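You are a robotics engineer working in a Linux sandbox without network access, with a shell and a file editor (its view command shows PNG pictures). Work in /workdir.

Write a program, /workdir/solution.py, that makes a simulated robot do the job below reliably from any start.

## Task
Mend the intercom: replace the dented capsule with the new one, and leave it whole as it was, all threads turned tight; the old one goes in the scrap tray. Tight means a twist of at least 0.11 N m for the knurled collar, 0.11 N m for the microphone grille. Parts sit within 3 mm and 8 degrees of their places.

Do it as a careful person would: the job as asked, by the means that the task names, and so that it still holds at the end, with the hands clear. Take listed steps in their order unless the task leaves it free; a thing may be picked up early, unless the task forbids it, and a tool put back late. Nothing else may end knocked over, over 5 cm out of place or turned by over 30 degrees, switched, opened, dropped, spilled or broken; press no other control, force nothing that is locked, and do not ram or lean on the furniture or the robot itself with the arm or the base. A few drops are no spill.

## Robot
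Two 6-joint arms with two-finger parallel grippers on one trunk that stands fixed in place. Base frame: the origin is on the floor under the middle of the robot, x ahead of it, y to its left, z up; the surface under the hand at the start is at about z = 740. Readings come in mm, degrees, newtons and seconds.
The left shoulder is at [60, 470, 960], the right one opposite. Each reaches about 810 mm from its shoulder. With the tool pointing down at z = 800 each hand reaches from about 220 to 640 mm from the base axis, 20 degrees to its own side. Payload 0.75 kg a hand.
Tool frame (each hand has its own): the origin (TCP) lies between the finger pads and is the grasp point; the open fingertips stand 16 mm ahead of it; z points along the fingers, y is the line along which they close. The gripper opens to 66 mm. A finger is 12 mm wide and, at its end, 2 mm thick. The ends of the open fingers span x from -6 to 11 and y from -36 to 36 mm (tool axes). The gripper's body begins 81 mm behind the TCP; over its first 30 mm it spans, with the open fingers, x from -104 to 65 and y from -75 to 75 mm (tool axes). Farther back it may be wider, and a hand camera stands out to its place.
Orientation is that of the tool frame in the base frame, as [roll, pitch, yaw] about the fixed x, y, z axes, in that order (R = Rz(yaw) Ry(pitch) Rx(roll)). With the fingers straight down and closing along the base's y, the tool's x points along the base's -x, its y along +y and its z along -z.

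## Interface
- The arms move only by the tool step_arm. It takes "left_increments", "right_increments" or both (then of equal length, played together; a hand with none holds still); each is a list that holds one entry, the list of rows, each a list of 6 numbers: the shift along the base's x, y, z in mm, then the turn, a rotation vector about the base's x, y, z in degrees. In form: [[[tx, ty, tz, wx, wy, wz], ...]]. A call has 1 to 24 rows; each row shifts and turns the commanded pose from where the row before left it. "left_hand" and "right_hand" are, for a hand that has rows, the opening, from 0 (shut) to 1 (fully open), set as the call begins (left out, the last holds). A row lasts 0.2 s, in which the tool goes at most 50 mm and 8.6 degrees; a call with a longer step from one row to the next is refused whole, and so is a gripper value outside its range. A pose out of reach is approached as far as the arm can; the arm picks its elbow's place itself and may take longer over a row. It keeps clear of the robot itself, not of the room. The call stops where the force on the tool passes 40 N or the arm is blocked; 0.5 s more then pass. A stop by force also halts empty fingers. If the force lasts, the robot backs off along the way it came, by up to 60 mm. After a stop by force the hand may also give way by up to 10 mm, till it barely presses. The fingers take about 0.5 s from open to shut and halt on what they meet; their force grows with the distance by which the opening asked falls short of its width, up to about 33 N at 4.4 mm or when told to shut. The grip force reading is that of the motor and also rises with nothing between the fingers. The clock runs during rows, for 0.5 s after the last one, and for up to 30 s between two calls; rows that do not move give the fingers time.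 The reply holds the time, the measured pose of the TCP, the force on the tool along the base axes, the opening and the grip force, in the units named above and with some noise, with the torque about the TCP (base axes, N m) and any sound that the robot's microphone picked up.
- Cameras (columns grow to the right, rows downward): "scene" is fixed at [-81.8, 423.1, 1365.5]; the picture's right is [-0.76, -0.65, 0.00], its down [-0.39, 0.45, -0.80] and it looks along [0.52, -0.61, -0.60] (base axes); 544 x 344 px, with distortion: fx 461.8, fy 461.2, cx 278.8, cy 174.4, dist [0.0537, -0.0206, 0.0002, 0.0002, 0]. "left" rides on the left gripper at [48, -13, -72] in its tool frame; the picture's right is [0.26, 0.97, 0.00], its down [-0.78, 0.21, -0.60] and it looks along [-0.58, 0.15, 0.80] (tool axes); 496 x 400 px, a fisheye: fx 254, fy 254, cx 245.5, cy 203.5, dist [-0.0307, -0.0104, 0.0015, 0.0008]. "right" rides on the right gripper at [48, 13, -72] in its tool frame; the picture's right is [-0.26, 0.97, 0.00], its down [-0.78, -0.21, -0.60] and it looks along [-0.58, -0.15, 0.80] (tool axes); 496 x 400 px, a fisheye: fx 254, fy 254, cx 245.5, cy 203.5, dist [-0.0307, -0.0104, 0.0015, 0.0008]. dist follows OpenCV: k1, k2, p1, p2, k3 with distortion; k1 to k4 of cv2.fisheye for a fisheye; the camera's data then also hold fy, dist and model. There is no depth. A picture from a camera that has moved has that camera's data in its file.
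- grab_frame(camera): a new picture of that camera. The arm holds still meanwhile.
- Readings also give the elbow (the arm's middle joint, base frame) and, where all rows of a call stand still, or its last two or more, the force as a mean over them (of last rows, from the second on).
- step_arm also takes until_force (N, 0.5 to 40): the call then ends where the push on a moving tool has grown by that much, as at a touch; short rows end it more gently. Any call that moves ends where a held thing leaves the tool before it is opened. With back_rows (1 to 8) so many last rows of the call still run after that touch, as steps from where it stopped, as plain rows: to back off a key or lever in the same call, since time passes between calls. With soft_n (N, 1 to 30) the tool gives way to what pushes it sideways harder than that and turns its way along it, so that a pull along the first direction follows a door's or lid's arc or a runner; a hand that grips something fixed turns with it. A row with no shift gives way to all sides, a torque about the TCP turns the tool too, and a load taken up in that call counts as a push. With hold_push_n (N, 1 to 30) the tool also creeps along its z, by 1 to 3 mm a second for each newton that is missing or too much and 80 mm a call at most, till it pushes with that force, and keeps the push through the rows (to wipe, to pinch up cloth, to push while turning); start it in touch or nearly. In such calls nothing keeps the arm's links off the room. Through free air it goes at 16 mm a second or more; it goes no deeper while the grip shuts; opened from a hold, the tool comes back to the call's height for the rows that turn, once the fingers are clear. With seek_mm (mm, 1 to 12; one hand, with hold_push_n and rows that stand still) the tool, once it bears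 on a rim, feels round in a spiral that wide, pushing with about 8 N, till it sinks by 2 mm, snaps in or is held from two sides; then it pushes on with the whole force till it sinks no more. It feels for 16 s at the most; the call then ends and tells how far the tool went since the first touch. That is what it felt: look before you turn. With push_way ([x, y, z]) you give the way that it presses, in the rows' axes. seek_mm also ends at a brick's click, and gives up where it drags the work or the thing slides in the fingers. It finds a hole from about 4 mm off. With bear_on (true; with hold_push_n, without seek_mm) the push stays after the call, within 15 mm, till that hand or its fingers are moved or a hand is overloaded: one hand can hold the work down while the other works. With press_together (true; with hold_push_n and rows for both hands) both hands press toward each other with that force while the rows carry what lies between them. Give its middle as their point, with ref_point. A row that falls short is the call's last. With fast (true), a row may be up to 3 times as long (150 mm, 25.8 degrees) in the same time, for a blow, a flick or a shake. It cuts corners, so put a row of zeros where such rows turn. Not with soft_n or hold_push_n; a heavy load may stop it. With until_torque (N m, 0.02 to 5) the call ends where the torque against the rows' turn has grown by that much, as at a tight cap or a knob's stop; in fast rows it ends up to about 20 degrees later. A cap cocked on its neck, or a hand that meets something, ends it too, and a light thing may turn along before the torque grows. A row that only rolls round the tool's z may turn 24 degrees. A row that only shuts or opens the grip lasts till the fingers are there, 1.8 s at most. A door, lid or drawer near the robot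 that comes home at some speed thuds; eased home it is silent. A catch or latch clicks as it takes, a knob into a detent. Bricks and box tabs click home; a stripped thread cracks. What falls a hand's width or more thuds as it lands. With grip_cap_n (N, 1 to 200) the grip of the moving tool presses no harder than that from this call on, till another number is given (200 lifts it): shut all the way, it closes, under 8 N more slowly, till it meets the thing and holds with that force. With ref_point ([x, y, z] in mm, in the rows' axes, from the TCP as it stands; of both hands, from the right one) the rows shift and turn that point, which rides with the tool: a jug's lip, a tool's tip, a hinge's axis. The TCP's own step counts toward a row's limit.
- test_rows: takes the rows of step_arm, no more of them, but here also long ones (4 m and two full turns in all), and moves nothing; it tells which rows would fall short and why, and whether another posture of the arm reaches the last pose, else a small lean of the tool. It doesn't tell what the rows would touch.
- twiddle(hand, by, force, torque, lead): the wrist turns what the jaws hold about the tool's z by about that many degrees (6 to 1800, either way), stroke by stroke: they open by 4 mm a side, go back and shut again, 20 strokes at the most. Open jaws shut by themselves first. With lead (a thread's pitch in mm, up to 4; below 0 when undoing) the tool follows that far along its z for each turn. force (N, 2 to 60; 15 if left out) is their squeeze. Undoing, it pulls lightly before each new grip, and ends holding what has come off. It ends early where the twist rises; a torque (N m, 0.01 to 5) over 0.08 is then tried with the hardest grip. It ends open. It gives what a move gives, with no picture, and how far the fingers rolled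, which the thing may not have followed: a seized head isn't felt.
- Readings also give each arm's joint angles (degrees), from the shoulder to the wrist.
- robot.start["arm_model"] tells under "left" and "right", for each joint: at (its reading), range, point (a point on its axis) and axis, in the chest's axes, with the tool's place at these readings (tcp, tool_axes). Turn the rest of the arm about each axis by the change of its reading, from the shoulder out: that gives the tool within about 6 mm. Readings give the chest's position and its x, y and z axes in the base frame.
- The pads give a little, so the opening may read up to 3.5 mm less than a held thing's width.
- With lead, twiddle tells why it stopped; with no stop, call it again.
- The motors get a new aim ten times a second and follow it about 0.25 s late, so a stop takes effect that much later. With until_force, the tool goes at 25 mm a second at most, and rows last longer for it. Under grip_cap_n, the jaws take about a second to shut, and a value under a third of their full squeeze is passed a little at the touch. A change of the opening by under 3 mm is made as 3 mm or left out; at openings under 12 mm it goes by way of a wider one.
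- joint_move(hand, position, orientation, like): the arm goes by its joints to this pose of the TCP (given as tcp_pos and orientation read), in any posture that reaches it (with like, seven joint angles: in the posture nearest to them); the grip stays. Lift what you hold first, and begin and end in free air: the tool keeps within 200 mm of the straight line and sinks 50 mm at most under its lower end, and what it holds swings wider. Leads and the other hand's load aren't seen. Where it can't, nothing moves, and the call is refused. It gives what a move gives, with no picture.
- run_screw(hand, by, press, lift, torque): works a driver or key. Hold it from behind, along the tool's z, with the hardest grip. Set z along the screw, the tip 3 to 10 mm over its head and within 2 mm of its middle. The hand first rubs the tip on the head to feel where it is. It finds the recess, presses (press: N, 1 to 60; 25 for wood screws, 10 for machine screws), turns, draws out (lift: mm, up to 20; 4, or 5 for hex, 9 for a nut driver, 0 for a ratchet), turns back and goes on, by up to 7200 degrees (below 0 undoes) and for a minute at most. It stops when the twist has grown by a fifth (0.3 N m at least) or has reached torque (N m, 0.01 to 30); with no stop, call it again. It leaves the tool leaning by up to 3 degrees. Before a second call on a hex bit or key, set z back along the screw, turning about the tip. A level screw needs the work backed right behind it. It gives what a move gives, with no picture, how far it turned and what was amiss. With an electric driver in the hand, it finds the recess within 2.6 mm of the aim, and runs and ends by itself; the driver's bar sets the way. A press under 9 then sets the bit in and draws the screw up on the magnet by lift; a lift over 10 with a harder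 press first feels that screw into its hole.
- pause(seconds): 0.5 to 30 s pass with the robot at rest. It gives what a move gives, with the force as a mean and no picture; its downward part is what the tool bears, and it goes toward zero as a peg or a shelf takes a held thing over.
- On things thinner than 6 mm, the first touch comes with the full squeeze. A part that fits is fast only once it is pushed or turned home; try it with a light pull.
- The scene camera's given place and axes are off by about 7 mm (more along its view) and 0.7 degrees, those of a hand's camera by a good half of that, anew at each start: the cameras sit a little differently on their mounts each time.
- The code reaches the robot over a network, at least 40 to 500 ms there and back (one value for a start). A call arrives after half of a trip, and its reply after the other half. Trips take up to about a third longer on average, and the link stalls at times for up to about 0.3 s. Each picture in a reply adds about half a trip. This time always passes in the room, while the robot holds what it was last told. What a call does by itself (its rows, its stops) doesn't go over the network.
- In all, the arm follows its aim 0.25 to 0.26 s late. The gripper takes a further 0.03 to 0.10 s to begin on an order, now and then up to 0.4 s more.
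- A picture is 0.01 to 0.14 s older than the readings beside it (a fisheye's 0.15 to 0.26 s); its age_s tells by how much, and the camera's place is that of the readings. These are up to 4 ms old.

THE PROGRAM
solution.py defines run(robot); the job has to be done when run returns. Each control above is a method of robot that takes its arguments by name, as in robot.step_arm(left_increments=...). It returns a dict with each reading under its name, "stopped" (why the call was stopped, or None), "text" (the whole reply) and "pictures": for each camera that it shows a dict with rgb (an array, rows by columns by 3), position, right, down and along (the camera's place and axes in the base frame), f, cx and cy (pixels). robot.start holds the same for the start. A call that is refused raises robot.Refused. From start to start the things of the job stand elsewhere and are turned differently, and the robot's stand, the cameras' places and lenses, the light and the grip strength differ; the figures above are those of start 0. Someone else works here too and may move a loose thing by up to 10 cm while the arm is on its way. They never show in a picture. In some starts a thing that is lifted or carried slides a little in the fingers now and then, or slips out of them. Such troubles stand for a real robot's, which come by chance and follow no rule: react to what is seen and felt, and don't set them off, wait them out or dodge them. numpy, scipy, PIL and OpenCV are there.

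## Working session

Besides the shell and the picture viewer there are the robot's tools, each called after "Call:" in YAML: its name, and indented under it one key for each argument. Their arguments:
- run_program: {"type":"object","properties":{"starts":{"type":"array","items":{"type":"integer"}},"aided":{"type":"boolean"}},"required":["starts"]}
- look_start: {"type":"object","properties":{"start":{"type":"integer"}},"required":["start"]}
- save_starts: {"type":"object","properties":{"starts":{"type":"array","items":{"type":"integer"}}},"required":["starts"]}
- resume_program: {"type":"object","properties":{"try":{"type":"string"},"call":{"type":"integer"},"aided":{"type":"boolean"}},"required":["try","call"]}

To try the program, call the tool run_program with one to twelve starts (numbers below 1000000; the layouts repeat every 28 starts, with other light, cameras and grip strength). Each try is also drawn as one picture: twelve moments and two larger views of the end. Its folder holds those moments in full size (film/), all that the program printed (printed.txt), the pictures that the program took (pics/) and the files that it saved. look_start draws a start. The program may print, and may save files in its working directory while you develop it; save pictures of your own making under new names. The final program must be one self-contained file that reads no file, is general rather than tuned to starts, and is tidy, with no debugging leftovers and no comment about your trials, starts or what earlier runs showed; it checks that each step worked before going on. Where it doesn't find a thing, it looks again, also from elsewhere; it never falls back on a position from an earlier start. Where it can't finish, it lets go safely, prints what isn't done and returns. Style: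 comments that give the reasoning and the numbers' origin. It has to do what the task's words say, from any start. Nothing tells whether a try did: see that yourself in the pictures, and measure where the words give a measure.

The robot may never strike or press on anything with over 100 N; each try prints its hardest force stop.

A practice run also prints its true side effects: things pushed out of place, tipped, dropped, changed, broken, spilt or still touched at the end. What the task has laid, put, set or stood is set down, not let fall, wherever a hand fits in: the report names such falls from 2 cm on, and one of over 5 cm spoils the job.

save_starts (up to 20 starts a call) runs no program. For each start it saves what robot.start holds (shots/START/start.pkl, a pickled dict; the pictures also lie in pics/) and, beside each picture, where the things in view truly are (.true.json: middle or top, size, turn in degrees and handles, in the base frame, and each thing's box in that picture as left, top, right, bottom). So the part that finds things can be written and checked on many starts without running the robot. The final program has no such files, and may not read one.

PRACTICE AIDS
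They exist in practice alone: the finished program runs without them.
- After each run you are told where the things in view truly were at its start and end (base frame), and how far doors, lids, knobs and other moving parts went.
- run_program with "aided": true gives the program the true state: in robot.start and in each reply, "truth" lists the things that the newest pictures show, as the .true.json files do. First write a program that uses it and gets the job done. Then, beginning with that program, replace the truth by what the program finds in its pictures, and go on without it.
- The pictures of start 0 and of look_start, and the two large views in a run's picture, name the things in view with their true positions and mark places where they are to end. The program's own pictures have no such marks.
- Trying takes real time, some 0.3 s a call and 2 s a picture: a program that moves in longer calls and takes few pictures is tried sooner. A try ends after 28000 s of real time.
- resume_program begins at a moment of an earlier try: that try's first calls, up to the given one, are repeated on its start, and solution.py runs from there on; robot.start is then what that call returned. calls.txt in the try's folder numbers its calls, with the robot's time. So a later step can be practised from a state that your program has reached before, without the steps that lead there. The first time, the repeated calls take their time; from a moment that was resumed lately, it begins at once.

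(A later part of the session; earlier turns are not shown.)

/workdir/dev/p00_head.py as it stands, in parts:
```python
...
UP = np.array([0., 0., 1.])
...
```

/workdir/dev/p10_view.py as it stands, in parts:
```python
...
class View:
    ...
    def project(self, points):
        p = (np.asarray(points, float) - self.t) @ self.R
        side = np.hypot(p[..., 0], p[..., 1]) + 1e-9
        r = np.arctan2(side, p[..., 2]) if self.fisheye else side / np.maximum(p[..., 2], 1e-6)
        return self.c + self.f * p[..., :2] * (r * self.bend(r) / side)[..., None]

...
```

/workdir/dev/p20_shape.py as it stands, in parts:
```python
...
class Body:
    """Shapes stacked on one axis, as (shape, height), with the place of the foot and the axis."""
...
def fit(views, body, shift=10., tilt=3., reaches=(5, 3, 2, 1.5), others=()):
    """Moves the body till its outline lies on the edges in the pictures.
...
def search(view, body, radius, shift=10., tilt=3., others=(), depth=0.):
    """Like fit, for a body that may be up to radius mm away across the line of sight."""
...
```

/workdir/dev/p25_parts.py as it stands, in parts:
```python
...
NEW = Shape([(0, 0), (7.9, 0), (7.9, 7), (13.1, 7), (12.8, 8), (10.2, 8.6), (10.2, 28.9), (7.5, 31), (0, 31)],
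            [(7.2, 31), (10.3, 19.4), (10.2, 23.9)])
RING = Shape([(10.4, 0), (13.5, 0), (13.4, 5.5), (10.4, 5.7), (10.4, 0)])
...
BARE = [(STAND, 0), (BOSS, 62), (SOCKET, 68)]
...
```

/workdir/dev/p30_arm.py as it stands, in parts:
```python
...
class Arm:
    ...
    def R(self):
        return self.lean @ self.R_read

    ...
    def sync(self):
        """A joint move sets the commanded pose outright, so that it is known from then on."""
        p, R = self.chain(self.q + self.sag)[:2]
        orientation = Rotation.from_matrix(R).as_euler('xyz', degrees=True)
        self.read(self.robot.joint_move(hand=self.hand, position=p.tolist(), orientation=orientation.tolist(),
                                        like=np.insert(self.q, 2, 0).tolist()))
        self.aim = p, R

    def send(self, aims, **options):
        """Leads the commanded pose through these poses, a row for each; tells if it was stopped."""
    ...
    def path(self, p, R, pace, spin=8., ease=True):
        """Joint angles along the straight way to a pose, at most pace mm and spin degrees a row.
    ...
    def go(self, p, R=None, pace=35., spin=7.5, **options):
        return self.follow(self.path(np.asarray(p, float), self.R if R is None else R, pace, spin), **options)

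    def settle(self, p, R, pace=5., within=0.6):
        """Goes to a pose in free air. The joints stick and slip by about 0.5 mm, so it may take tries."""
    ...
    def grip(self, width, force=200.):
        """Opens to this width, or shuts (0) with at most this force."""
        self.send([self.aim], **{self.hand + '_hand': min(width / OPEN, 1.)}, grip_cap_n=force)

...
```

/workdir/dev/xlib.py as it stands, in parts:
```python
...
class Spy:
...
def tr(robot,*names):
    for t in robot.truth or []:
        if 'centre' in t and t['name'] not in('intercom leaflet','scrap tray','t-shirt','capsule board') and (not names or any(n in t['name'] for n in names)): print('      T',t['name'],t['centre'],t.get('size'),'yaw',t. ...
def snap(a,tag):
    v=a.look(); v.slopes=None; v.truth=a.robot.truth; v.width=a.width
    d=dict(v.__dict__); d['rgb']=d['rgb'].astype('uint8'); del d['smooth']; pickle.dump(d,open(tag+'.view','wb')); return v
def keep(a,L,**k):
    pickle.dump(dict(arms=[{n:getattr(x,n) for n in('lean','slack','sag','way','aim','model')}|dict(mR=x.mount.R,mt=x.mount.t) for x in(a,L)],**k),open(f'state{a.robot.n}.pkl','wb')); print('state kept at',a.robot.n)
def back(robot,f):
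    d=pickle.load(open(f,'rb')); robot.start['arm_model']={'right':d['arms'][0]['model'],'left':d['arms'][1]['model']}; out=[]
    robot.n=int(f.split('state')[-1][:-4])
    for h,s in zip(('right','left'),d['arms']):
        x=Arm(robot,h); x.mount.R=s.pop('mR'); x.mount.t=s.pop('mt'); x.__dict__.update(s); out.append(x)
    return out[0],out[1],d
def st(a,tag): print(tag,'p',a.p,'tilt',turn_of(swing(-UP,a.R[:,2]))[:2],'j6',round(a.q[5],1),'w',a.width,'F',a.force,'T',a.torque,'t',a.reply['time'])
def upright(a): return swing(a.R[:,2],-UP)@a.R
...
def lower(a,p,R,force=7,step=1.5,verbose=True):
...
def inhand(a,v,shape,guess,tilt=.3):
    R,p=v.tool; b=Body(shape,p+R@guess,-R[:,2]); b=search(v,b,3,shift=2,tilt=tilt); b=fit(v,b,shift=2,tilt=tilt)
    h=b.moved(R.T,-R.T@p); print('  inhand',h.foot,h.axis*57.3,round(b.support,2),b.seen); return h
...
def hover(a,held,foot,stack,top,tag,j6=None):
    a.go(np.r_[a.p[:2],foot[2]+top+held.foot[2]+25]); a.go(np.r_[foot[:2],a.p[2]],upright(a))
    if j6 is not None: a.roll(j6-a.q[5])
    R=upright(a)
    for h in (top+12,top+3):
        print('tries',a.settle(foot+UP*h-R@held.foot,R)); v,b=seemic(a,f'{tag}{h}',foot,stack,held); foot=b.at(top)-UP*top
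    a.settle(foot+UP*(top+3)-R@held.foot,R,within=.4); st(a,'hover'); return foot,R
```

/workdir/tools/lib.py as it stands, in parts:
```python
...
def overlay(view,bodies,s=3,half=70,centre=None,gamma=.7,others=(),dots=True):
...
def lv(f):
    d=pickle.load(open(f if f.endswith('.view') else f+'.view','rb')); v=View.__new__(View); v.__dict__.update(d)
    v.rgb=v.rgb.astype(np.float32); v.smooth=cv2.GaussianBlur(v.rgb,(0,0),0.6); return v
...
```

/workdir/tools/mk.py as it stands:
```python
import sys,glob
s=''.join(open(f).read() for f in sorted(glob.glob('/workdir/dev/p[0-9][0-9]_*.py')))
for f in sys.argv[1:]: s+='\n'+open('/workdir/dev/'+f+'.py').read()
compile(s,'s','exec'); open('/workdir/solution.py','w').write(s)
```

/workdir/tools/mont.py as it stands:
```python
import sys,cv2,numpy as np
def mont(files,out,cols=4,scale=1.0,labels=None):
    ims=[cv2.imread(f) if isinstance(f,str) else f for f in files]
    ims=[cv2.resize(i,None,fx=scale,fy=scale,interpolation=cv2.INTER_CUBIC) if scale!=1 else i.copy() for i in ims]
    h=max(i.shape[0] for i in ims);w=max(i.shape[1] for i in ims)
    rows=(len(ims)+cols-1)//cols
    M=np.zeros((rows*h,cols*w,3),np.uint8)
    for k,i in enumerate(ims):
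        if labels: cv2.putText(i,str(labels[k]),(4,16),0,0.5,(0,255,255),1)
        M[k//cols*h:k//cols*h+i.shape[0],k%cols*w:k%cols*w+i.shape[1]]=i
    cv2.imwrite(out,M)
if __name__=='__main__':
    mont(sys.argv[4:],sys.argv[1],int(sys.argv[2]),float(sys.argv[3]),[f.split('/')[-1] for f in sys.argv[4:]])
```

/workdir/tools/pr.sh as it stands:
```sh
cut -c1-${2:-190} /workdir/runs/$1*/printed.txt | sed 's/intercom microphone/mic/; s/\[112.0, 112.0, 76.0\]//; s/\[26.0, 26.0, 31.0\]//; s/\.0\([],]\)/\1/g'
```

```bash
cd /workdir; cat > tools/t10.py <<'E'
from lib import *
import sys
run=glob.glob('/workdir/runs/'+sys.argv[1]+'*')[0]; tags=sys.argv[2].split(','); half,s,cols=[int(x) for x in sys.argv[3:6]]; dz=float(sys.argv[6]) if len(sys.argv)>6 else 12
ims=[]
for t in tags:
    v=lv(f'{run}/{t}'); v.hidden[:]=False; ims.append(overlay(v,[],s,half,centre=v.project(v.tool[1]+v.tool[0][:,2]*dz),gamma=.6))
if os.path.exists('/workdir/pics/m1.png'): os.remove('/workdir/pics/m1.png')
mont(ims,'/workdir/pics/m1.png',cols,labels=tags)
E
python3 tools/t10.py 029 a2,a3,b112,c0,c1,d3,f0,f1 65 3 4
```

```text
(no output)
```

View /workdir/pics/m1.png

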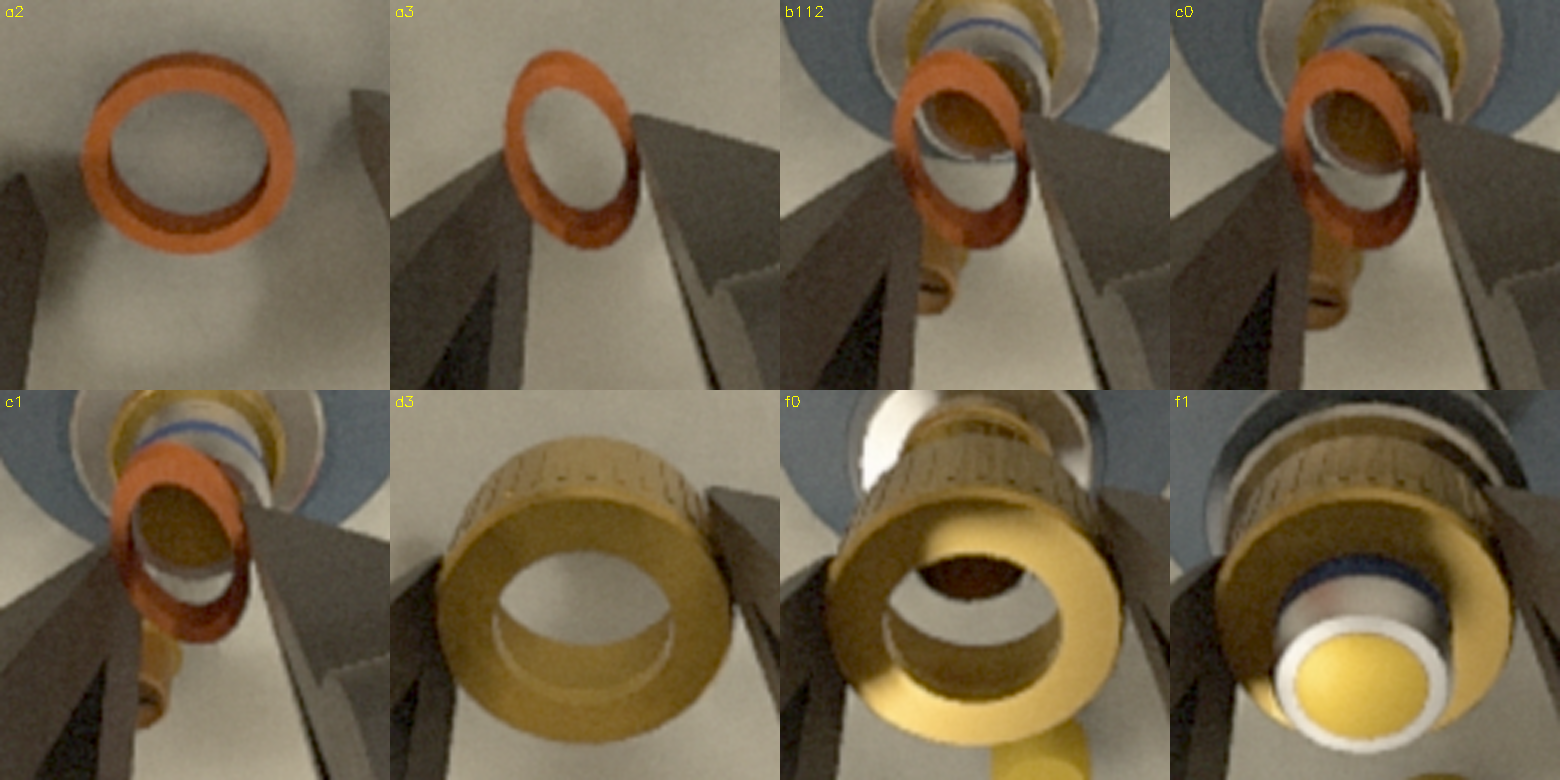

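```bash
cd /workdir; tools/pr.sh 020 | sed -n 1,26p; python3 tools/t10.py 020 h1,j0,j1,j2,j3,j4,j5 65 3 4
```

```text
[347.04 -51.99 738.35] 0.9363867684478372
at p [349.4 -49.6 835.1] tilt [ 0.11 -0.17] j6 -0.2 w 40.0 F [-1.3 -2.7 -0.1] T [-0.05  0.    0.  ] t 397.8
state kept at 236
shut p [349.5 -49.5 835.3] tilt [ 0.11 -0.17] j6 -0.2 w 26.0 F [-0.26 -0.31 -0.44] T [-0.02 -0.01  0.05] t 399.9
3.0
      T mic [346, -49, 778]  yaw -61.0 tilt 0 [740, 816]
      T shock ring [346, -49, 821] [26, 26, 6] yaw -62.0 tilt 0 [818, 824]
      T dented capsule [346, -49, 825]  yaw -61.0 tilt 0 [809, 840]
up p [349.6 -48.6 839.1] tilt [0.14 0.05] j6 -0.3 w 26.0 F [-1.  -0.4 -4.3] T [ 0.11 -0.15 -0.01] t 401.7
      T mic [346, -49, 778]  yaw -61.0 tilt 0 [740, 816]
      T shock ring [347, -49, 825] [26, 26, 6] yaw -62.0 tilt 0 [822, 828]
      T dented capsule [346, -49, 825]  yaw -61.0 tilt 0 [809, 840]
up p [350.  -47.5 872.3] tilt [0.2  0.13] j6 -0.1 w 25.8 F [ 0.5  1.7 -1.4] T [ 0.11 -0.1   0.02] t 405.3
      T mic [346, -49, 778]  yaw -61.0 tilt 0 [740, 816]
      T shock ring [347, -48, 858] [26, 26, 6] yaw -64.0 tilt 6 [853, 863]
      T dented capsule [346, -49, 825]  yaw -61.0 tilt 0 [809, 840]
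sag [-0.06 -0.44 -0.26 -0.12 -0.98 -0.33]
      T shock ring [422, -129, 753] [26, 26, 6] yaw -119.0 tilt 5 [749, 758]
   >> 248 step_arm stopped in row 3 (right hand): the force on the tool changed by as much as was asked; the commanded pose now lies on the row's line, as far along as the tool got
True
down p [ 427.2 -132.7  764.9] tilt [-0.15  0.43] j6 41.6 w 25.8 F [-0.9 -0.3 -0.2] T [ 0.08 -0.14 -0.03] t 413.5
      T shock ring [421, -129, 749] [26, 26, 6] yaw -119.0 tilt 5 [745, 754]
sag [-0.06 -1.19  1.17 -0.19 -1.73 -0.2 ]
      T mic [346, -49, 778]  yaw -61.0 tilt 0 [740, 816]
      T shock ring [422, -129, 743] [26, 26, 6] yaw -119.0 tilt 0 [740, 746]
      T pop filter [235, -107, 751] [34, 34, 22] yaw -116.0 tilt 0 [740, 762]
```

View /workdir/pics/m1.png

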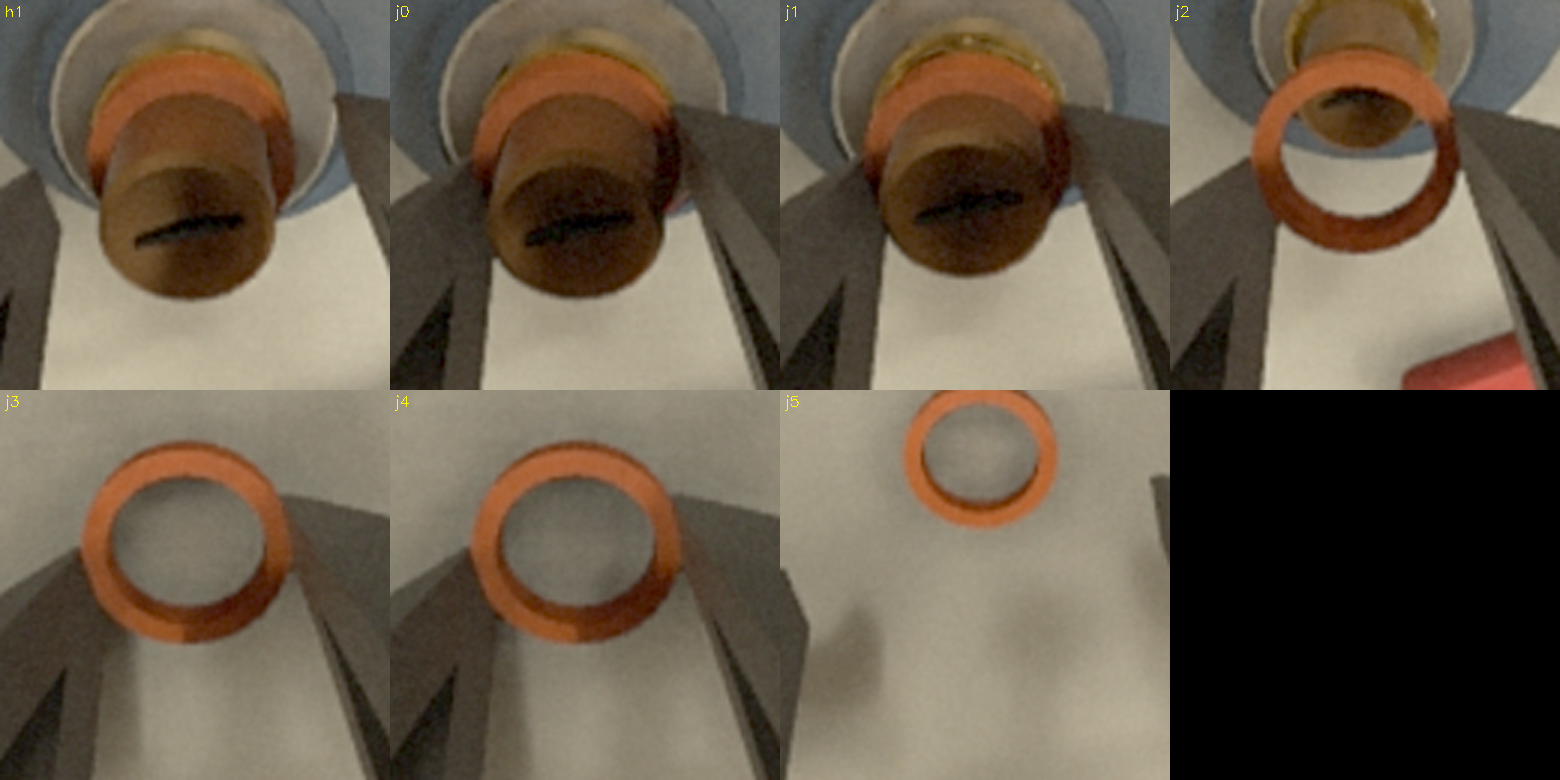

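```bash
cd /workdir; cat > dev/x9.py <<'E'
def run(robot):
    robot=Spy(robot); a,L,d=back(robot,'/workdir/runs/028_start0/state414.pkl'); foot=d['foot']; a.sync()
    c=np.array([423.4,-132.6,739]); h=17; x=3.5
    a.go(np.r_[a.p[:2],880]); a.go(np.r_[c[:2],880],upright(a)); a.grip(40); R=upright(a); a.go(c+UP*(h+25),R)
    a.settle(c+UP*h-x*R[:,0],R); v=snap(a,'a0'); b=fit(v,Body(RING,c),tilt=.5); print(b.foot,b.support); keep(a,L,foot=foot)
    for f in (1,1.5,2,2.5,3,3.5,4,6):
        a.grip(0,f); w=a.width; a.send([a.aim]*10); print(f,w,a.width,a.reply['right_finger_force']); snap(a,f'b{f}'); a.grip(34,f); tr(robot,'ring')
    for w in (27,26.5,26,25.5,25,24,22):
        a.grip(w); w1=a.width; a.send([a.aim]*10); print(w,w1,a.width,a.reply['right_finger_force']); snap(a,f'c{w}'); a.grip(34); tr(robot,'ring')
E
python3 tools/mk.py xlib x9
```

```text
(no output)
```

Call:
resume_program:
  try: "028_start0"
  call: 414
  aided: true

```text
start 0: the program ran to its end; ended at 740 s after 68 calls; force stops 0; side effects: none; picture: runs/030_start0/film.png
truly, at the start (base frame, mm): intercom microphone middle [346.0, -49.0, 778.0], turned -62.0 degrees; new capsule middle [436.0, -285.0, 763.0], turned -135.0 degrees; microphone grille middle [346.0, -49.0, 831.0], turned -62.0 degrees; scrap tray top [438.0, 122.0, 744.0], turned -115.0 degrees; capsule board middle [421.0, -257.0, 748.0], turned -81.0 degrees; scrap tray middle [438.0, 122.0, 751.0], turned -115.0 degrees; intercom leaflet middle [638.0, -56.0, 873.0], turned -92.0 degrees
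truly, at the end (base frame, mm): intercom microphone middle [346.0, -49.0, 778.0], turned -61.0 degrees; shock ring middle [423.0, -129.0, 743.0], turned -124.0 degrees; pop filter middle [235.0, -107.0, 751.0], turned -116.0 degrees; new capsule middle [346.0, -49.0, 825.0], turned -140.0 degrees; knurled collar middle [364.0, -146.0, 750.0], turned 159.0 degrees; microphone grille middle [300.0, -189.0, 768.0], turned -118.0 degrees; dented capsule middle [434.0, -51.0, 755.0], turned -110.0 degrees; scrap tray top [438.0, 122.0, 744.0], turned -115.0 degrees; capsule board middle [421.0, -256.0, 748.0], turned -81.0 degrees; intercom leaflet middle [638.0, -56.0, 873.0], turned -92.0 degrees; scrap tray middle [438.0, 122.0, 751.0], turned -115.0 degrees
[ 423.66 -132.88  739.03] 0.98125
state kept at 422
1 21.7 16.6 2.5
      T shock ring [422.0, -129.0, 743.0] [26.0, 26.0, 6.0] yaw -123.0 tilt 0 [740.0, 746.0]
1.5 18.5 18.5 1.6
      T shock ring [422.0, -129.0, 743.0] [26.0, 26.0, 6.0] yaw -123.0 tilt 0 [740.0, 746.0]
2 18.5 18.5 1.6
      T shock ring [422.0, -129.0, 743.0] [26.0, 26.0, 6.0] yaw -124.0 tilt 0 [740.0, 746.0]
2.5 17.2 17.2 2.2
      T shock ring [422.0, -129.0, 743.0] [26.0, 26.0, 6.0] yaw -124.0 tilt 1 [740.0, 746.0]
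3 17.2 17.2 3.0
      T shock ring [422.0, -129.0, 743.0] [26.0, 26.0, 6.0] yaw -124.0 tilt 0 [740.0, 746.0]
3.5 16.9 16.9 2.7
      T shock ring [422.0, -129.0, 743.0] [26.0, 26.0, 6.0] yaw -124.0 tilt 1 [740.0, 746.0]
4 15.0 15.0 4.9
      T shock ring [422.0, -129.0, 743.0] [26.0, 26.0, 6.0] yaw -124.0 tilt 0 [740.0, 746.0]
6 15.0 15.0 5.3
      T shock ring [422.0, -130.0, 743.0] [26.0, 26.0, 6.0] yaw -124.0 tilt 0 [740.0, 746.0]
27 27.0 27.0 0.1
      T shock ring [422.0, -130.0, 743.0] [26.0, 26.0, 6.0] yaw -124.0 tilt 0 [740.0, 746.0]
26.5 27.0 27.0 0.0
      T shock ring [422.0, -130.0, 743.0] [26.0, 26.0, 6.0] yaw -124.0 tilt 0 [740.0, 746.0]
26 26.0 26.0 0.1
      T shock ring [422.0, -130.0, 743.0] [26.0, 26.0, 6.0] yaw -124.0 tilt 0 [740.0, 746.0]
25.5 25.3 25.4 0.9
      T shock ring [422.0, -130.0, 743.0] [26.0, 26.0, 6.0] yaw -124.0 tilt 0 [740.0, 746.0]
25 25.0 25.0 1.5
      T shock ring [422.0, -130.0, 743.0] [26.0, 26.0, 6.0] yaw -124.0 tilt 0 [740.0, 746.0]
24 24.2 24.2 1.4
      T shock ring [422.0, -130.0, 743.0] [26.0, 26.0, 6.0] yaw -124.0 tilt 0 [740.0, 746.0]
22 22.2 22.2 0.6
      T shock ring [423.0, -129.0, 743.0] [26.0, 26.0, 6.0] yaw -124.0 tilt 0 [740.0, 746.0]
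```

```bash
cd /workdir; tools/pr.sh 030 | head -90
```

```text
[ 423.66 -132.88  739.03] 0.98125
state kept at 422
1 21.7 16.6 2.5
      T shock ring [422, -129, 743] [26, 26, 6] yaw -123.0 tilt 0 [740, 746]
1.5 18.5 18.5 1.6
      T shock ring [422, -129, 743] [26, 26, 6] yaw -123.0 tilt 0 [740, 746]
2 18.5 18.5 1.6
      T shock ring [422, -129, 743] [26, 26, 6] yaw -124.0 tilt 0 [740, 746]
2.5 17.2 17.2 2.2
      T shock ring [422, -129, 743] [26, 26, 6] yaw -124.0 tilt 1 [740, 746]
3 17.2 17.2 3.0
      T shock ring [422, -129, 743] [26, 26, 6] yaw -124.0 tilt 0 [740, 746]
3.5 16.9 16.9 2.7
      T shock ring [422, -129, 743] [26, 26, 6] yaw -124.0 tilt 1 [740, 746]
4 15.0 15.0 4.9
      T shock ring [422, -129, 743] [26, 26, 6] yaw -124.0 tilt 0 [740, 746]
6 15.0 15.0 5.3
      T shock ring [422, -130, 743] [26, 26, 6] yaw -124.0 tilt 0 [740, 746]
27 27.0 27.0 0.1
      T shock ring [422, -130, 743] [26, 26, 6] yaw -124.0 tilt 0 [740, 746]
26.5 27.0 27.0 0.0
      T shock ring [422, -130, 743] [26, 26, 6] yaw -124.0 tilt 0 [740, 746]
26 26.0 26.0 0.1
      T shock ring [422, -130, 743] [26, 26, 6] yaw -124.0 tilt 0 [740, 746]
25.5 25.3 25.4 0.9
      T shock ring [422, -130, 743] [26, 26, 6] yaw -124.0 tilt 0 [740, 746]
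25 25.0 25.0 1.5
      T shock ring [422, -130, 743] [26, 26, 6] yaw -124.0 tilt 0 [740, 746]
24 24.2 24.2 1.4
      T shock ring [422, -130, 743] [26, 26, 6] yaw -124.0 tilt 0 [740, 746]
22 22.2 22.2 0.6
      T shock ring [423, -129, 743] [26, 26, 6] yaw -124.0 tilt 0 [740, 746]
```

```bash
cd /workdir
cat > dev/x9.py <<'E'
def run(robot):
    robot=Spy(robot); a,L,d=back(robot,'/workdir/runs/030_start0/state422.pkl'); foot=d['foot']
    a.grip(24.8); st(a,'shut'); a.go(a.p+UP*40); v=snap(a,'a3'); held=inhand(a,v,RING,np.array([3.5,0,17.]),3); tr(robot,'ring')
    foot,R=hover(a,held,foot,BARE+[(NEW,69)],100,'b'); keep(a,L,foot=foot,held=held.foot); v=snap(a,'c0'); inhand(a,v,RING,held.foot,3); tr(robot,'ring','inter')
    for z in (98,95,92,86,80,77):
        print(lower(a,foot+UP*z-R@held.foot,R,step=1.5,force=4)); v=snap(a,f'c{z}'); inhand(a,v,RING,held.foot,6); tr(robot,'ring')
    a.grip(32); a.go(a.p+UP*40); snap(a,'c3'); tr(robot,'ring','inter'); keep(a,L,foot=foot)
E
python3 tools/mk.py xlib x9
```

```text
(no output)
```

Call:
resume_program:
  try: "030_start0"
  call: 422
  aided: true

```text
start 0: the program ran to its end; ended at 725 s after 59 calls; force stops 0; side effects: none; picture: runs/031_start0/film.png
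truly, at the start (base frame, mm): intercom microphone middle [346.0, -49.0, 778.0], turned -62.0 degrees; new capsule middle [436.0, -285.0, 763.0], turned -135.0 degrees; microphone grille middle [346.0, -49.0, 831.0], turned -62.0 degrees; scrap tray top [438.0, 122.0, 744.0], turned -115.0 degrees; capsule board middle [421.0, -257.0, 748.0], turned -81.0 degrees; scrap tray middle [438.0, 122.0, 751.0], turned -115.0 degrees; intercom leaflet middle [638.0, -56.0, 873.0], turned -92.0 degrees
truly, at the end (base frame, mm): intercom microphone middle [346.0, -49.0, 778.0], turned -61.0 degrees; shock ring middle [422.0, -132.0, 743.0], turned -126.0 degrees; pop filter middle [235.0, -107.0, 751.0], turned -116.0 degrees; new capsule middle [346.0, -49.0, 825.0], turned -140.0 degrees; knurled collar middle [364.0, -146.0, 750.0], turned 159.0 degrees; microphone grille middle [300.0, -189.0, 768.0], turned -118.0 degrees; dented capsule middle [434.0, -51.0, 755.0], turned -110.0 degrees; scrap tray top [438.0, 122.0, 744.0], turned -115.0 degrees; scrap tray middle [438.0, 122.0, 751.0], turned -115.0 degrees; capsule board middle [421.0, -256.0, 748.0], turned -81.0 degrees; intercom leaflet middle [638.0, -56.0, 873.0], turned -92.0 degrees
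0 [740.0, 746.0]
   low z 849.7 miss [-0.34  0.17  0.  ] F [-1.4 -2.5  0.8] N 0.0 lag [-0.05  0.79  0.39 -0.18 -0.24  0.15]
   low z 848.2 miss [-0.34  0.07  0.9 ] F [0.3 0.9 3.4] N 0.8 lag [-0.04  0.88  0.42 -0.18 -0.35  0.16]
   low z 847.1 miss [-0.54  0.07 -0.05] F [-0.1 -0.8  0.7] N -0.0 lag [-0.06  0.67  0.6  -0.19 -0.55  0.14]
-0.046388861782020285
  inhand [ 5.66 -1.71 19.4 ] [ -4.98   1.81 -57.05] 0.52 120
      T shock ring [422.0, -132.0, 743.0] [26.0, 26.0, 6.0] yaw -126.0 tilt 0 [740.0, 746.0]
   low z 845.6 miss [-0.54 -0.13  0.7 ] F [1.  1.4 2.5] N 0.6 lag [-0.07  0.87  0.47 -0.14 -0.49  0.12]
   low z 844.1 miss [-0.34 -0.13  1.5 ] F [1.5 1.8 2.5] N 1.4 lag [-0.03  0.96  0.39 -0.18 -0.41  0.17]
   low z 842.6 miss [-0.14  0.27  1.4 ] F [0.4 1.7 3. ] N 1.3 lag [-0.04  0.87  0.54 -0.18 -0.46  0.16]
   low z 841.1 miss [-0.24  0.27  1.15] F [1.1 0.  2.8] N 1.0 lag [-0.08  0.83  0.57 -0.09 -0.5   0.09]
1.1536111382179115
  inhand [ 4.89 -2.08 16.72] [ -2.04   1.6  -57.24] 0.44 118
      T shock ring [422.0, -132.0, 743.0] [26.0, 26.0, 6.0] yaw -126.0 tilt 0 [740.0, 746.0]
   low z 840.8 miss [-0.34  0.07  1.2 ] F [-0.1  0.9  2. ] N 1.1 lag [-0.08  0.87  0.49  0.21 -0.47  0.09]
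   low z 839.3 miss [-0.04  0.57 -0.4 ] F [2.1 1.4 2.5] N -0.4 lag [-0.05  0.67  0.55  0.12 -0.26  0.06]
   low z 837.8 miss [0.06 0.57 0.7 ] F [1.1 0.6 3.7] N 0.6 lag [-0.04  0.74  0.63  0.12 -0.42  0.06]
   low z 836.3 miss [-0.44  0.17 -0.1 ] F [ 0.5 -0.6  2.5] N -0.1 lag [-0.06  0.8   0.36  0.12 -0.21  0.05]
   low z 835.1 miss [-0.34  0.37  0.65] F [1.5 1.5 2.7] N 0.6 lag [-0.06  0.82  0.48  0.12 -0.35  0.04]
0.6536111382179115
  inhand [ 4.52 -1.96 19.54] [  0.63   2.73 -57.23] 0.49 120
      T shock ring [422.0, -132.0, 743.0] [26.0, 26.0, 6.0] yaw -126.0 tilt 0 [740.0, 746.0]
   low z 834.3 miss [-0.34  0.17  1.1 ] F [2.2 0.9 2.6] N 1.0 lag [-0.04  0.98  0.27  0.11 -0.17  0.12]
   low z 832.8 miss [-0.24  0.07  0.9 ] F [ 1.1 -0.5  2.9] N 0.8 lag [-0.    0.91  0.36  0.02 -0.28  0.14]
   low z 832.1 miss [-0.14  0.17  0.35] F [0.  1.  3.4] N 0.3 lag [ 0.    0.84  0.39  0.02 -0.23  0.14]
0.353611138217957
  inhand [ 4.46 -2.39 19.43] [ -4.54   2.34 -57.07] 0.55 118
      T shock ring [422.0, -132.0, 743.0] [26.0, 26.0, 6.0] yaw -126.0 tilt 0 [740.0, 746.0]
      T intercom microphone [346.0, -49.0, 778.0] [112.0, 112.0, 76.0] yaw -61.0 tilt 0 [740.0, 816.0]
      T shock ring [422.0, -132.0, 743.0] [26.0, 26.0, 6.0] yaw -126.0 tilt 0 [740.0, 746.0]
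state kept at 481
```

```bash
cd /workdir; tools/pr.sh 031 120 | head -90; python3 tools/t10.py 031 a3,c0,c98,c95,c92,c86,c80,c77 65 3 4
```

```text
shut p [ 426.5 -130.7  756.2] tilt [0.09 0.02] j6 15.9 w 25.7 F [-0.41 -0.31 -0.96] T [ 0.05 -0.03 -0.03] t 660.3
  inhand [ 3.12 -1.86 16.58] [ -0.09   0.1  -57.3 ] 0.1 116
      T shock ring [422, -132, 743] [26, 26, 6] yaw -126.0 tilt 0 [740, 746]
tries 6
  mic [347.47 -51.98 814.56] [ 0.33  0.   57.3 ] 0.81 542
tries 4
  mic [347.51 -52.28 814.57] [ 0.31 -0.07 57.3 ] 0.79 539
hover p [349.9 -49.7 859.3] tilt [-0.04  0.07] j6 28.9 w 23.8 F [-1.9 -4.4 -1.1] T [ 0.17 -0.11  0.01] t 696.0
state kept at 448
  inhand [ 6.04 -3.97 18.1 ] [ -0.27   0.95 -57.29] 0.37 133
      T mic [346, -49, 778]  yaw -61.0 tilt 0 [740, 816]
      T shock ring [422, -132, 743] [26, 26, 6] yaw -126.0 tilt 0 [740, 746]
   low z 857.8 miss [-0.64  1.67  1.3 ] F [0.9 0.9 2.2] N 1.1 lag [-0.16  0.89  0.48  0.06 -0.11 -0.06]
   low z 856.3 miss [-1.24  0.77  0.1 ] F [1.  1.1 2.1] N 0.1 lag [-0.19  0.99  0.06  0.12  0.16 -0.12]
   low z 854.8 miss [-0.94  0.87  1.2 ] F [0.1 1.3 3. ] N 1.1 lag [-0.15  1.12  0.05  0.08  0.18 -0.07]
   low z 853.3 miss [-1.14  0.87  0.8 ] F [0.7 0.6 1.8] N 0.7 lag [-0.19  1.01  0.16  0.12  0.04 -0.12]
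   low z 853.1 miss [-1.14  0.87  0.75] F [-0.6 -0.4  2.4] N 0.7 lag [-0.19  1.01  0.15  0.12  0.05 -0.12]
0.7536111382179342
  inhand [ 2.56 -3.5  19.15] [ -1.99  -0.02 -57.27] 0.46 123
      T shock ring [422, -132, 743] [26, 26, 6] yaw -126.0 tilt 0 [740, 746]
   low z 852.4 miss [-0.54  0.47  0.7 ] F [-4.9 -6.8  0.2] N 0.6 lag [-0.15  1.   -0.48  0.27  0.31 -0.04]
   low z 850.9 miss [-0.44  0.37  0.8 ] F [-1.  -1.   2.1] N 0.7 lag [-0.09  0.9   0.37  0.17 -0.23 -0.05]
   low z 850.1 miss [-0.34  0.47  1.05] F [0.8 0.5 2.1] N 0.9 lag [-0.06  0.92  0.38  0.08 -0.21  0.01]
1.0536111382180025
  inhand [ 2.67 -2.95 17.27] [ -1.01   0.61 -57.29] 0.41 122
      T shock ring [422, -132, 743] [26, 26, 6] yaw -126.0 tilt 0 [740, 746]
   low z 849.7 miss [-0.34  0.17  0.  ] F [-1.4 -2.5  0.8] N 0.0 lag [-0.05  0.79  0.39 -0.18 -0.24  0.15]
   low z 848.2 miss [-0.34  0.07  0.9 ] F [0.3 0.9 3.4] N 0.8 lag [-0.04  0.88  0.42 -0.18 -0.35  0.16]
   low z 847.1 miss [-0.54  0.07 -0.05] F [-0.1 -0.8  0.7] N -0.0 lag [-0.06  0.67  0.6  -0.19 -0.55  0.14]
-0.046388861782020285
  inhand [ 5.66 -1.71 19.4 ] [ -4.98   1.81 -57.05] 0.52 120
      T shock ring [422, -132, 743] [26, 26, 6] yaw -126.0 tilt 0 [740, 746]
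   low z 845.6 miss [-0.54 -0.13  0.7 ] F [1.  1.4 2.5] N 0.6 lag [-0.07  0.87  0.47 -0.14 -0.49  0.12]
   low z 844.1 miss [-0.34 -0.13  1.5 ] F [1.5 1.8 2.5] N 1.4 lag [-0.03  0.96  0.39 -0.18 -0.41  0.17]
   low z 842.6 miss [-0.14  0.27  1.4 ] F [0.4 1.7 3. ] N 1.3 lag [-0.04  0.87  0.54 -0.18 -0.46  0.16]
   low z 841.1 miss [-0.24  0.27  1.15] F [1.1 0.  2.8] N 1.0 lag [-0.08  0.83  0.57 -0.09 -0.5   0.09]
1.1536111382179115
  inhand [ 4.89 -2.08 16.72] [ -2.04   1.6  -57.24] 0.44 118
      T shock ring [422, -132, 743] [26, 26, 6] yaw -126.0 tilt 0 [740, 746]
   low z 840.8 miss [-0.34  0.07  1.2 ] F [-0.1  0.9  2. ] N 1.1 lag [-0.08  0.87  0.49  0.21 -0.47  0.09]
   low z 839.3 miss [-0.04  0.57 -0.4 ] F [2.1 1.4 2.5] N -0.4 lag [-0.05  0.67  0.55  0.12 -0.26  0.06]
   low z 837.8 miss [0.06 0.57 0.7 ] F [1.1 0.6 3.7] N 0.6 lag [-0.04  0.74  0.63  0.12 -0.42  0.06]
   low z 836.3 miss [-0.44  0.17 -0.1 ] F [ 0.5 -0.6  2.5] N -0.1 lag [-0.06  0.8   0.36  0.12 -0.21  0.05]
   low z 835.1 miss [-0.34  0.37  0.65] F [1.5 1.5 2.7] N 0.6 lag [-0.06  0.82  0.48  0.12 -0.35  0.04]
0.6536111382179115
  inhand [ 4.52 -1.96 19.54] [  0.63   2.73 -57.23] 0.49 120
      T shock ring [422, -132, 743] [26, 26, 6] yaw -126.0 tilt 0 [740, 746]
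   low z 834.3 miss [-0.34  0.17  1.1 ] F [2.2 0.9 2.6] N 1.0 lag [-0.04  0.98  0.27  0.11 -0.17  0.12]
   low z 832.8 miss [-0.24  0.07  0.9 ] F [ 1.1 -0.5  2.9] N 0.8 lag [-0.    0.91  0.36  0.02 -0.28  0.14]
   low z 832.1 miss [-0.14  0.17  0.35] F [0.  1.  3.4] N 0.3 lag [ 0.    0.84  0.39  0.02 -0.23  0.14]
0.353611138217957
  inhand [ 4.46 -2.39 19.43] [ -4.54   2.34 -57.07] 0.55 118
      T shock ring [422, -132, 743] [26, 26, 6] yaw -126.0 tilt 0 [740, 746]
      T mic [346, -49, 778]  yaw -61.0 tilt 0 [740, 816]
      T shock ring [422, -132, 743] [26, 26, 6] yaw -126.0 tilt 0 [740, 746]
state kept at 481
```

View /workdir/pics/m1.png

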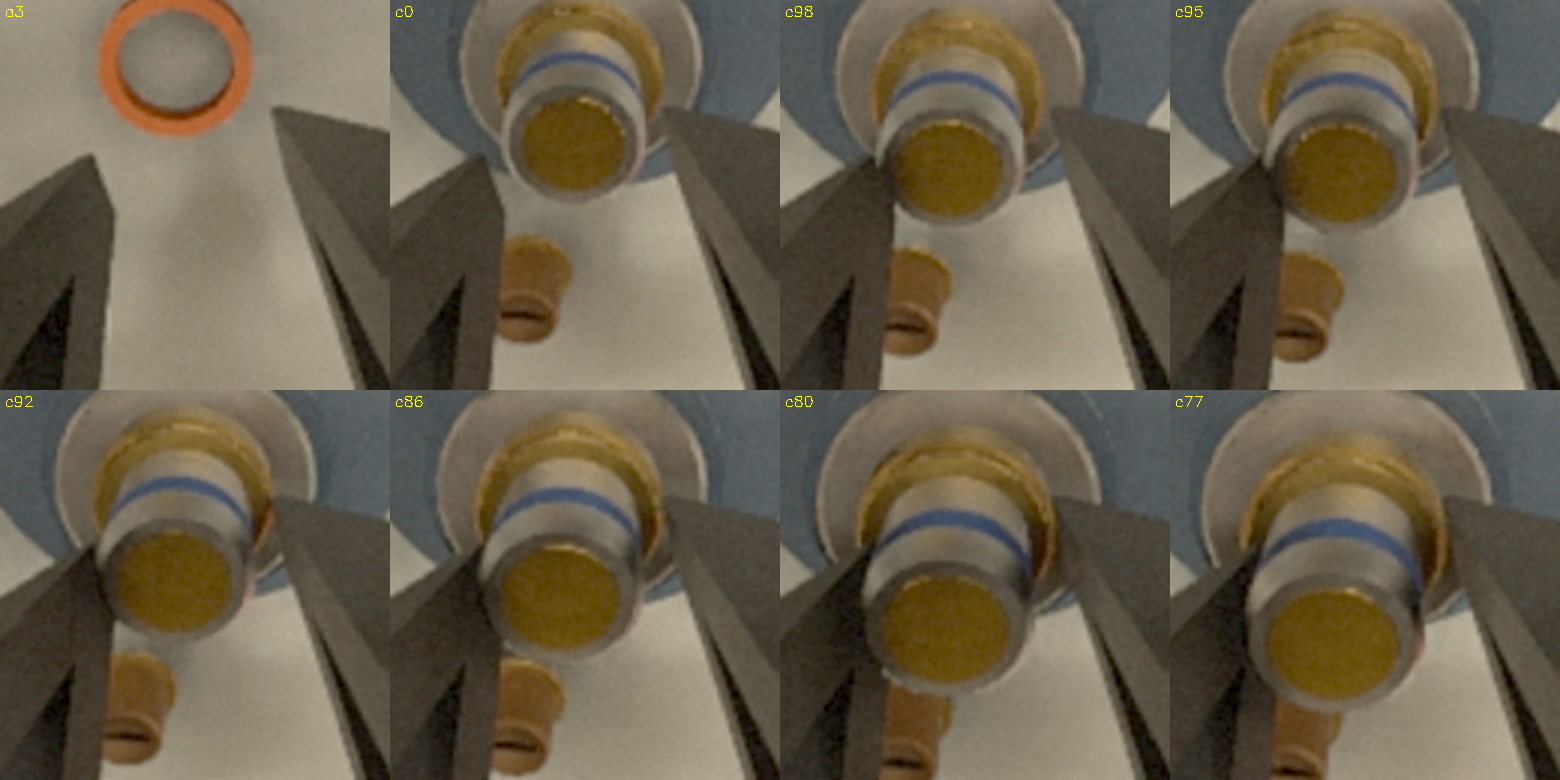

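```bash
cd /workdir; cat > dev/x9.py <<'E'
def run(robot):
    robot=Spy(robot); a,L,d=back(robot,'/workdir/runs/030_start0/state422.pkl'); foot=d['foot']
    c=np.array([423.6,-132.8,739]); R=upright(a)
    for w in (25.5,25,24.5,24,23,22,20):
        a.grip(w); w1=a.width; a.send([a.aim]*5); w2=a.width; f=a.reply['right_finger_force']; snap(a,f'a{w}')
        a.go(a.p+UP*8,pace=2); snap(a,f'b{w}'); print(w,w1,w2,a.width,f,a.reply['right_finger_force']); tr(robot,'ring')
        a.settle(c+UP*17-3.5*R[:,0],R); a.grip(34); v=snap(a,'x'); b=search(v,Body(RING,c),4,tilt=.5); c=b.foot; print(c,b.support); a.settle(c+UP*17-3.5*R[:,0],R)
E
python3 tools/mk.py xlib x9
```

```text
(no output)
```

Call:
resume_program:
  try: "030_start0"
  call: 422
  aided: true

```text
start 0: the program ran to its end; ended at 841 s after 134 calls; force stops 0; side effects: none; picture: runs/032_start0/film.png
truly, at the start (base frame, mm): intercom microphone middle [346.0, -49.0, 778.0], turned -62.0 degrees; new capsule middle [436.0, -285.0, 763.0], turned -135.0 degrees; microphone grille middle [346.0, -49.0, 831.0], turned -62.0 degrees; scrap tray top [438.0, 122.0, 744.0], turned -115.0 degrees; capsule board middle [421.0, -257.0, 748.0], turned -81.0 degrees; scrap tray middle [438.0, 122.0, 751.0], turned -115.0 degrees; intercom leaflet middle [638.0, -56.0, 873.0], turned -92.0 degrees
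truly, at the end (base frame, mm): 
25.5 25.4 25.4 25.2 1.2 0.1
      T shock ring [423.0, -127.0, 743.0] [26.0, 26.0, 6.0] yaw -120.0 tilt 0 [740.0, 746.0]
[ 426.49 -130.39  738.46] 0.9811320754716981
25 24.7 24.7 25.0 0.0 0.1
      T shock ring [427.0, -125.0, 743.0] [26.0, 26.0, 6.0] yaw -125.0 tilt 0 [740.0, 746.0]
[ 428.22 -130.79  739.12] 0.975
24.5 22.8 23.2 22.7 2.0 0.1
      T shock ring [426.0, -127.0, 743.0] [26.0, 26.0, 6.0] yaw -124.0 tilt 0 [740.0, 746.0]
[ 430.73 -133.69  738.55] 0.9726027397260274
24 22.6 22.6 22.4 1.9 0.4
      T shock ring [439.0, -147.0, 743.0] [26.0, 26.0, 6.0] yaw 174.0 tilt 180 [740.0, 746.0]
[ 433.24 -133.47  738.97] 0.9622641509433962
23 24.2 21.5 21.2 1.3 0.0
      T shock ring [431.0, -131.0, 743.0] [26.0, 26.0, 6.0] yaw 176.0 tilt 180 [740.0, 746.0]
[ 432.81 -133.46  738.79] 1.0
22 14.4 21.2 20.5 4.8 1.1
      T shock ring [426.0, -127.0, 743.0] [26.0, 26.0, 6.0] yaw 176.0 tilt 180 [740.0, 746.0]
[ 434.19 -134.22  738.14] 0.9620253164556962
20 18.2 19.0 19.0 2.3 1.6
      T shock ring [426.0, -127.0, 744.0] [26.0, 26.0, 6.0] yaw 176.0 tilt 179 [741.0, 748.0]
[ 434.93 -134.6   738.34] 0.9622641509433962
```

```bash
cd /workdir; python3 tools/t10.py 032 b25.5,b25,b24.5,b24,b23,b22,b20,a20 50 4 4
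```

```text
(no output)
```

View /workdir/pics/m1.png

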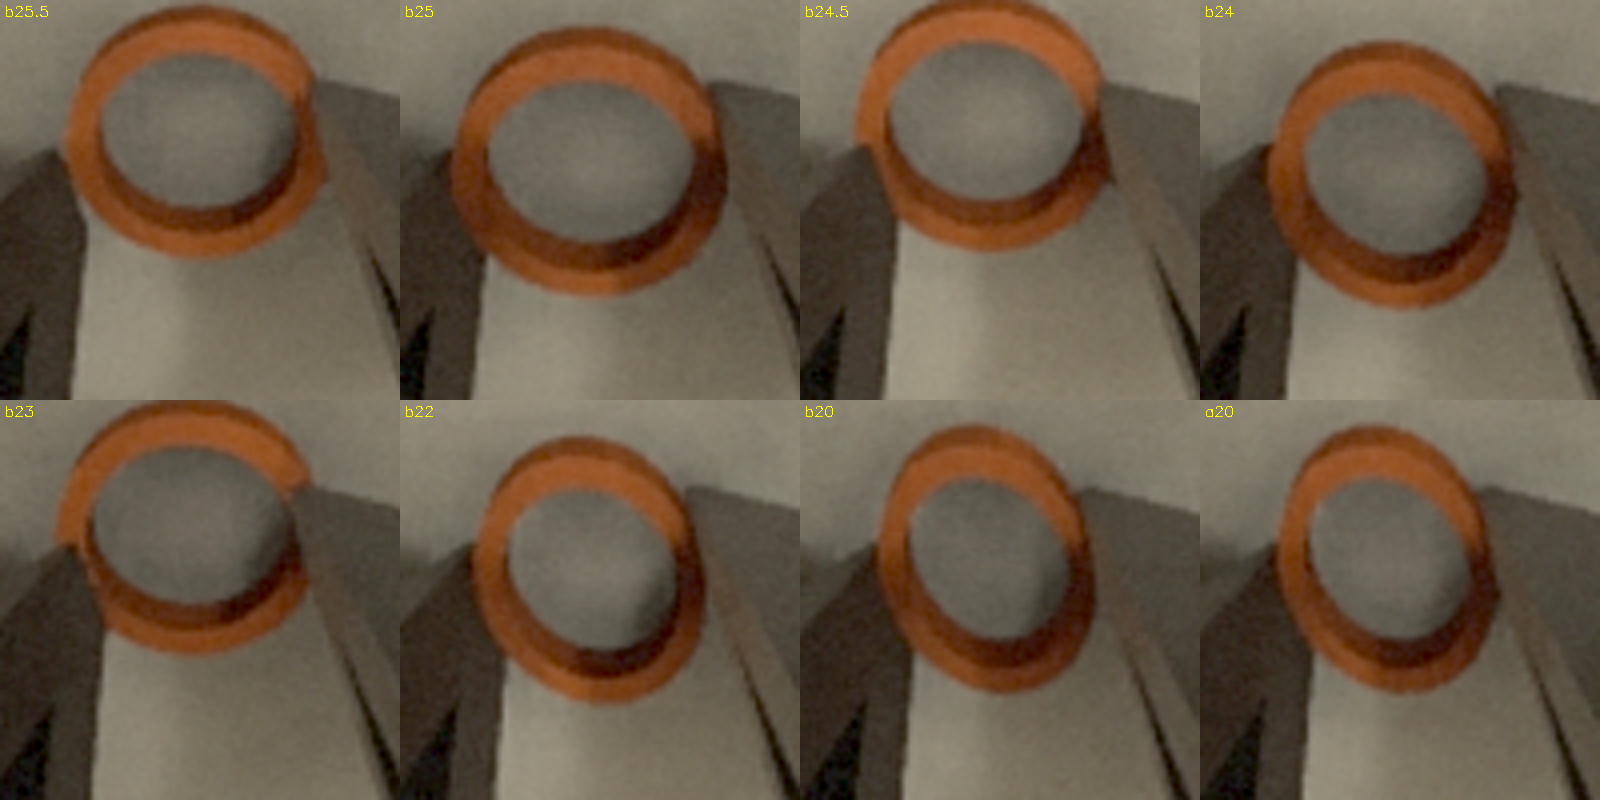

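```bash
cd /workdir; cat > dev/x9.py <<'E'
def run(robot):
    robot=Spy(robot); a,L,d=back(robot,'/workdir/runs/030_start0/state422.pkl'); foot=d['foot']
    c=np.array([423.6,-132.8,739]); R=upright(a)
    for w in (25.5,25,24.5,24,23):
        a.settle(c+UP*18-3.5*R[:,0],R); st(a,'at'); v=snap(a,f'z{w}'); inhand(a,v,RING,np.array([3.5,0,18.]))
        a.grip(29); st(a,'29'); a.grip(w); st(a,f'{w}'); a.send([a.aim]*5); st(a,'wait'); v=snap(a,f'a{w}'); inhand(a,v,RING,np.array([3.5,0,18.]));tr(robot,'ring')
        a.go(a.p+UP*12,pace=2); v=snap(a,f'b{w}'); st(a,'up'); inhand(a,v,RING,np.array([3.5,0,18.]),3); tr(robot,'ring')
        a.settle(c+UP*23-3.5*R[:,0],R); a.go(c+UP*19-3.5*R[:,0],R,pace=1,learn=0); a.grip(32); a.go(a.p+UP*10); a.grip(38); v=snap(a,'x'); b=search(v,Body(RING,c),4,tilt=.5); c[:2]=b.foot[:2]; print(b.foot,b.support)
E
python3 tools/mk.py xlib x9
```

```text
(no output)
```

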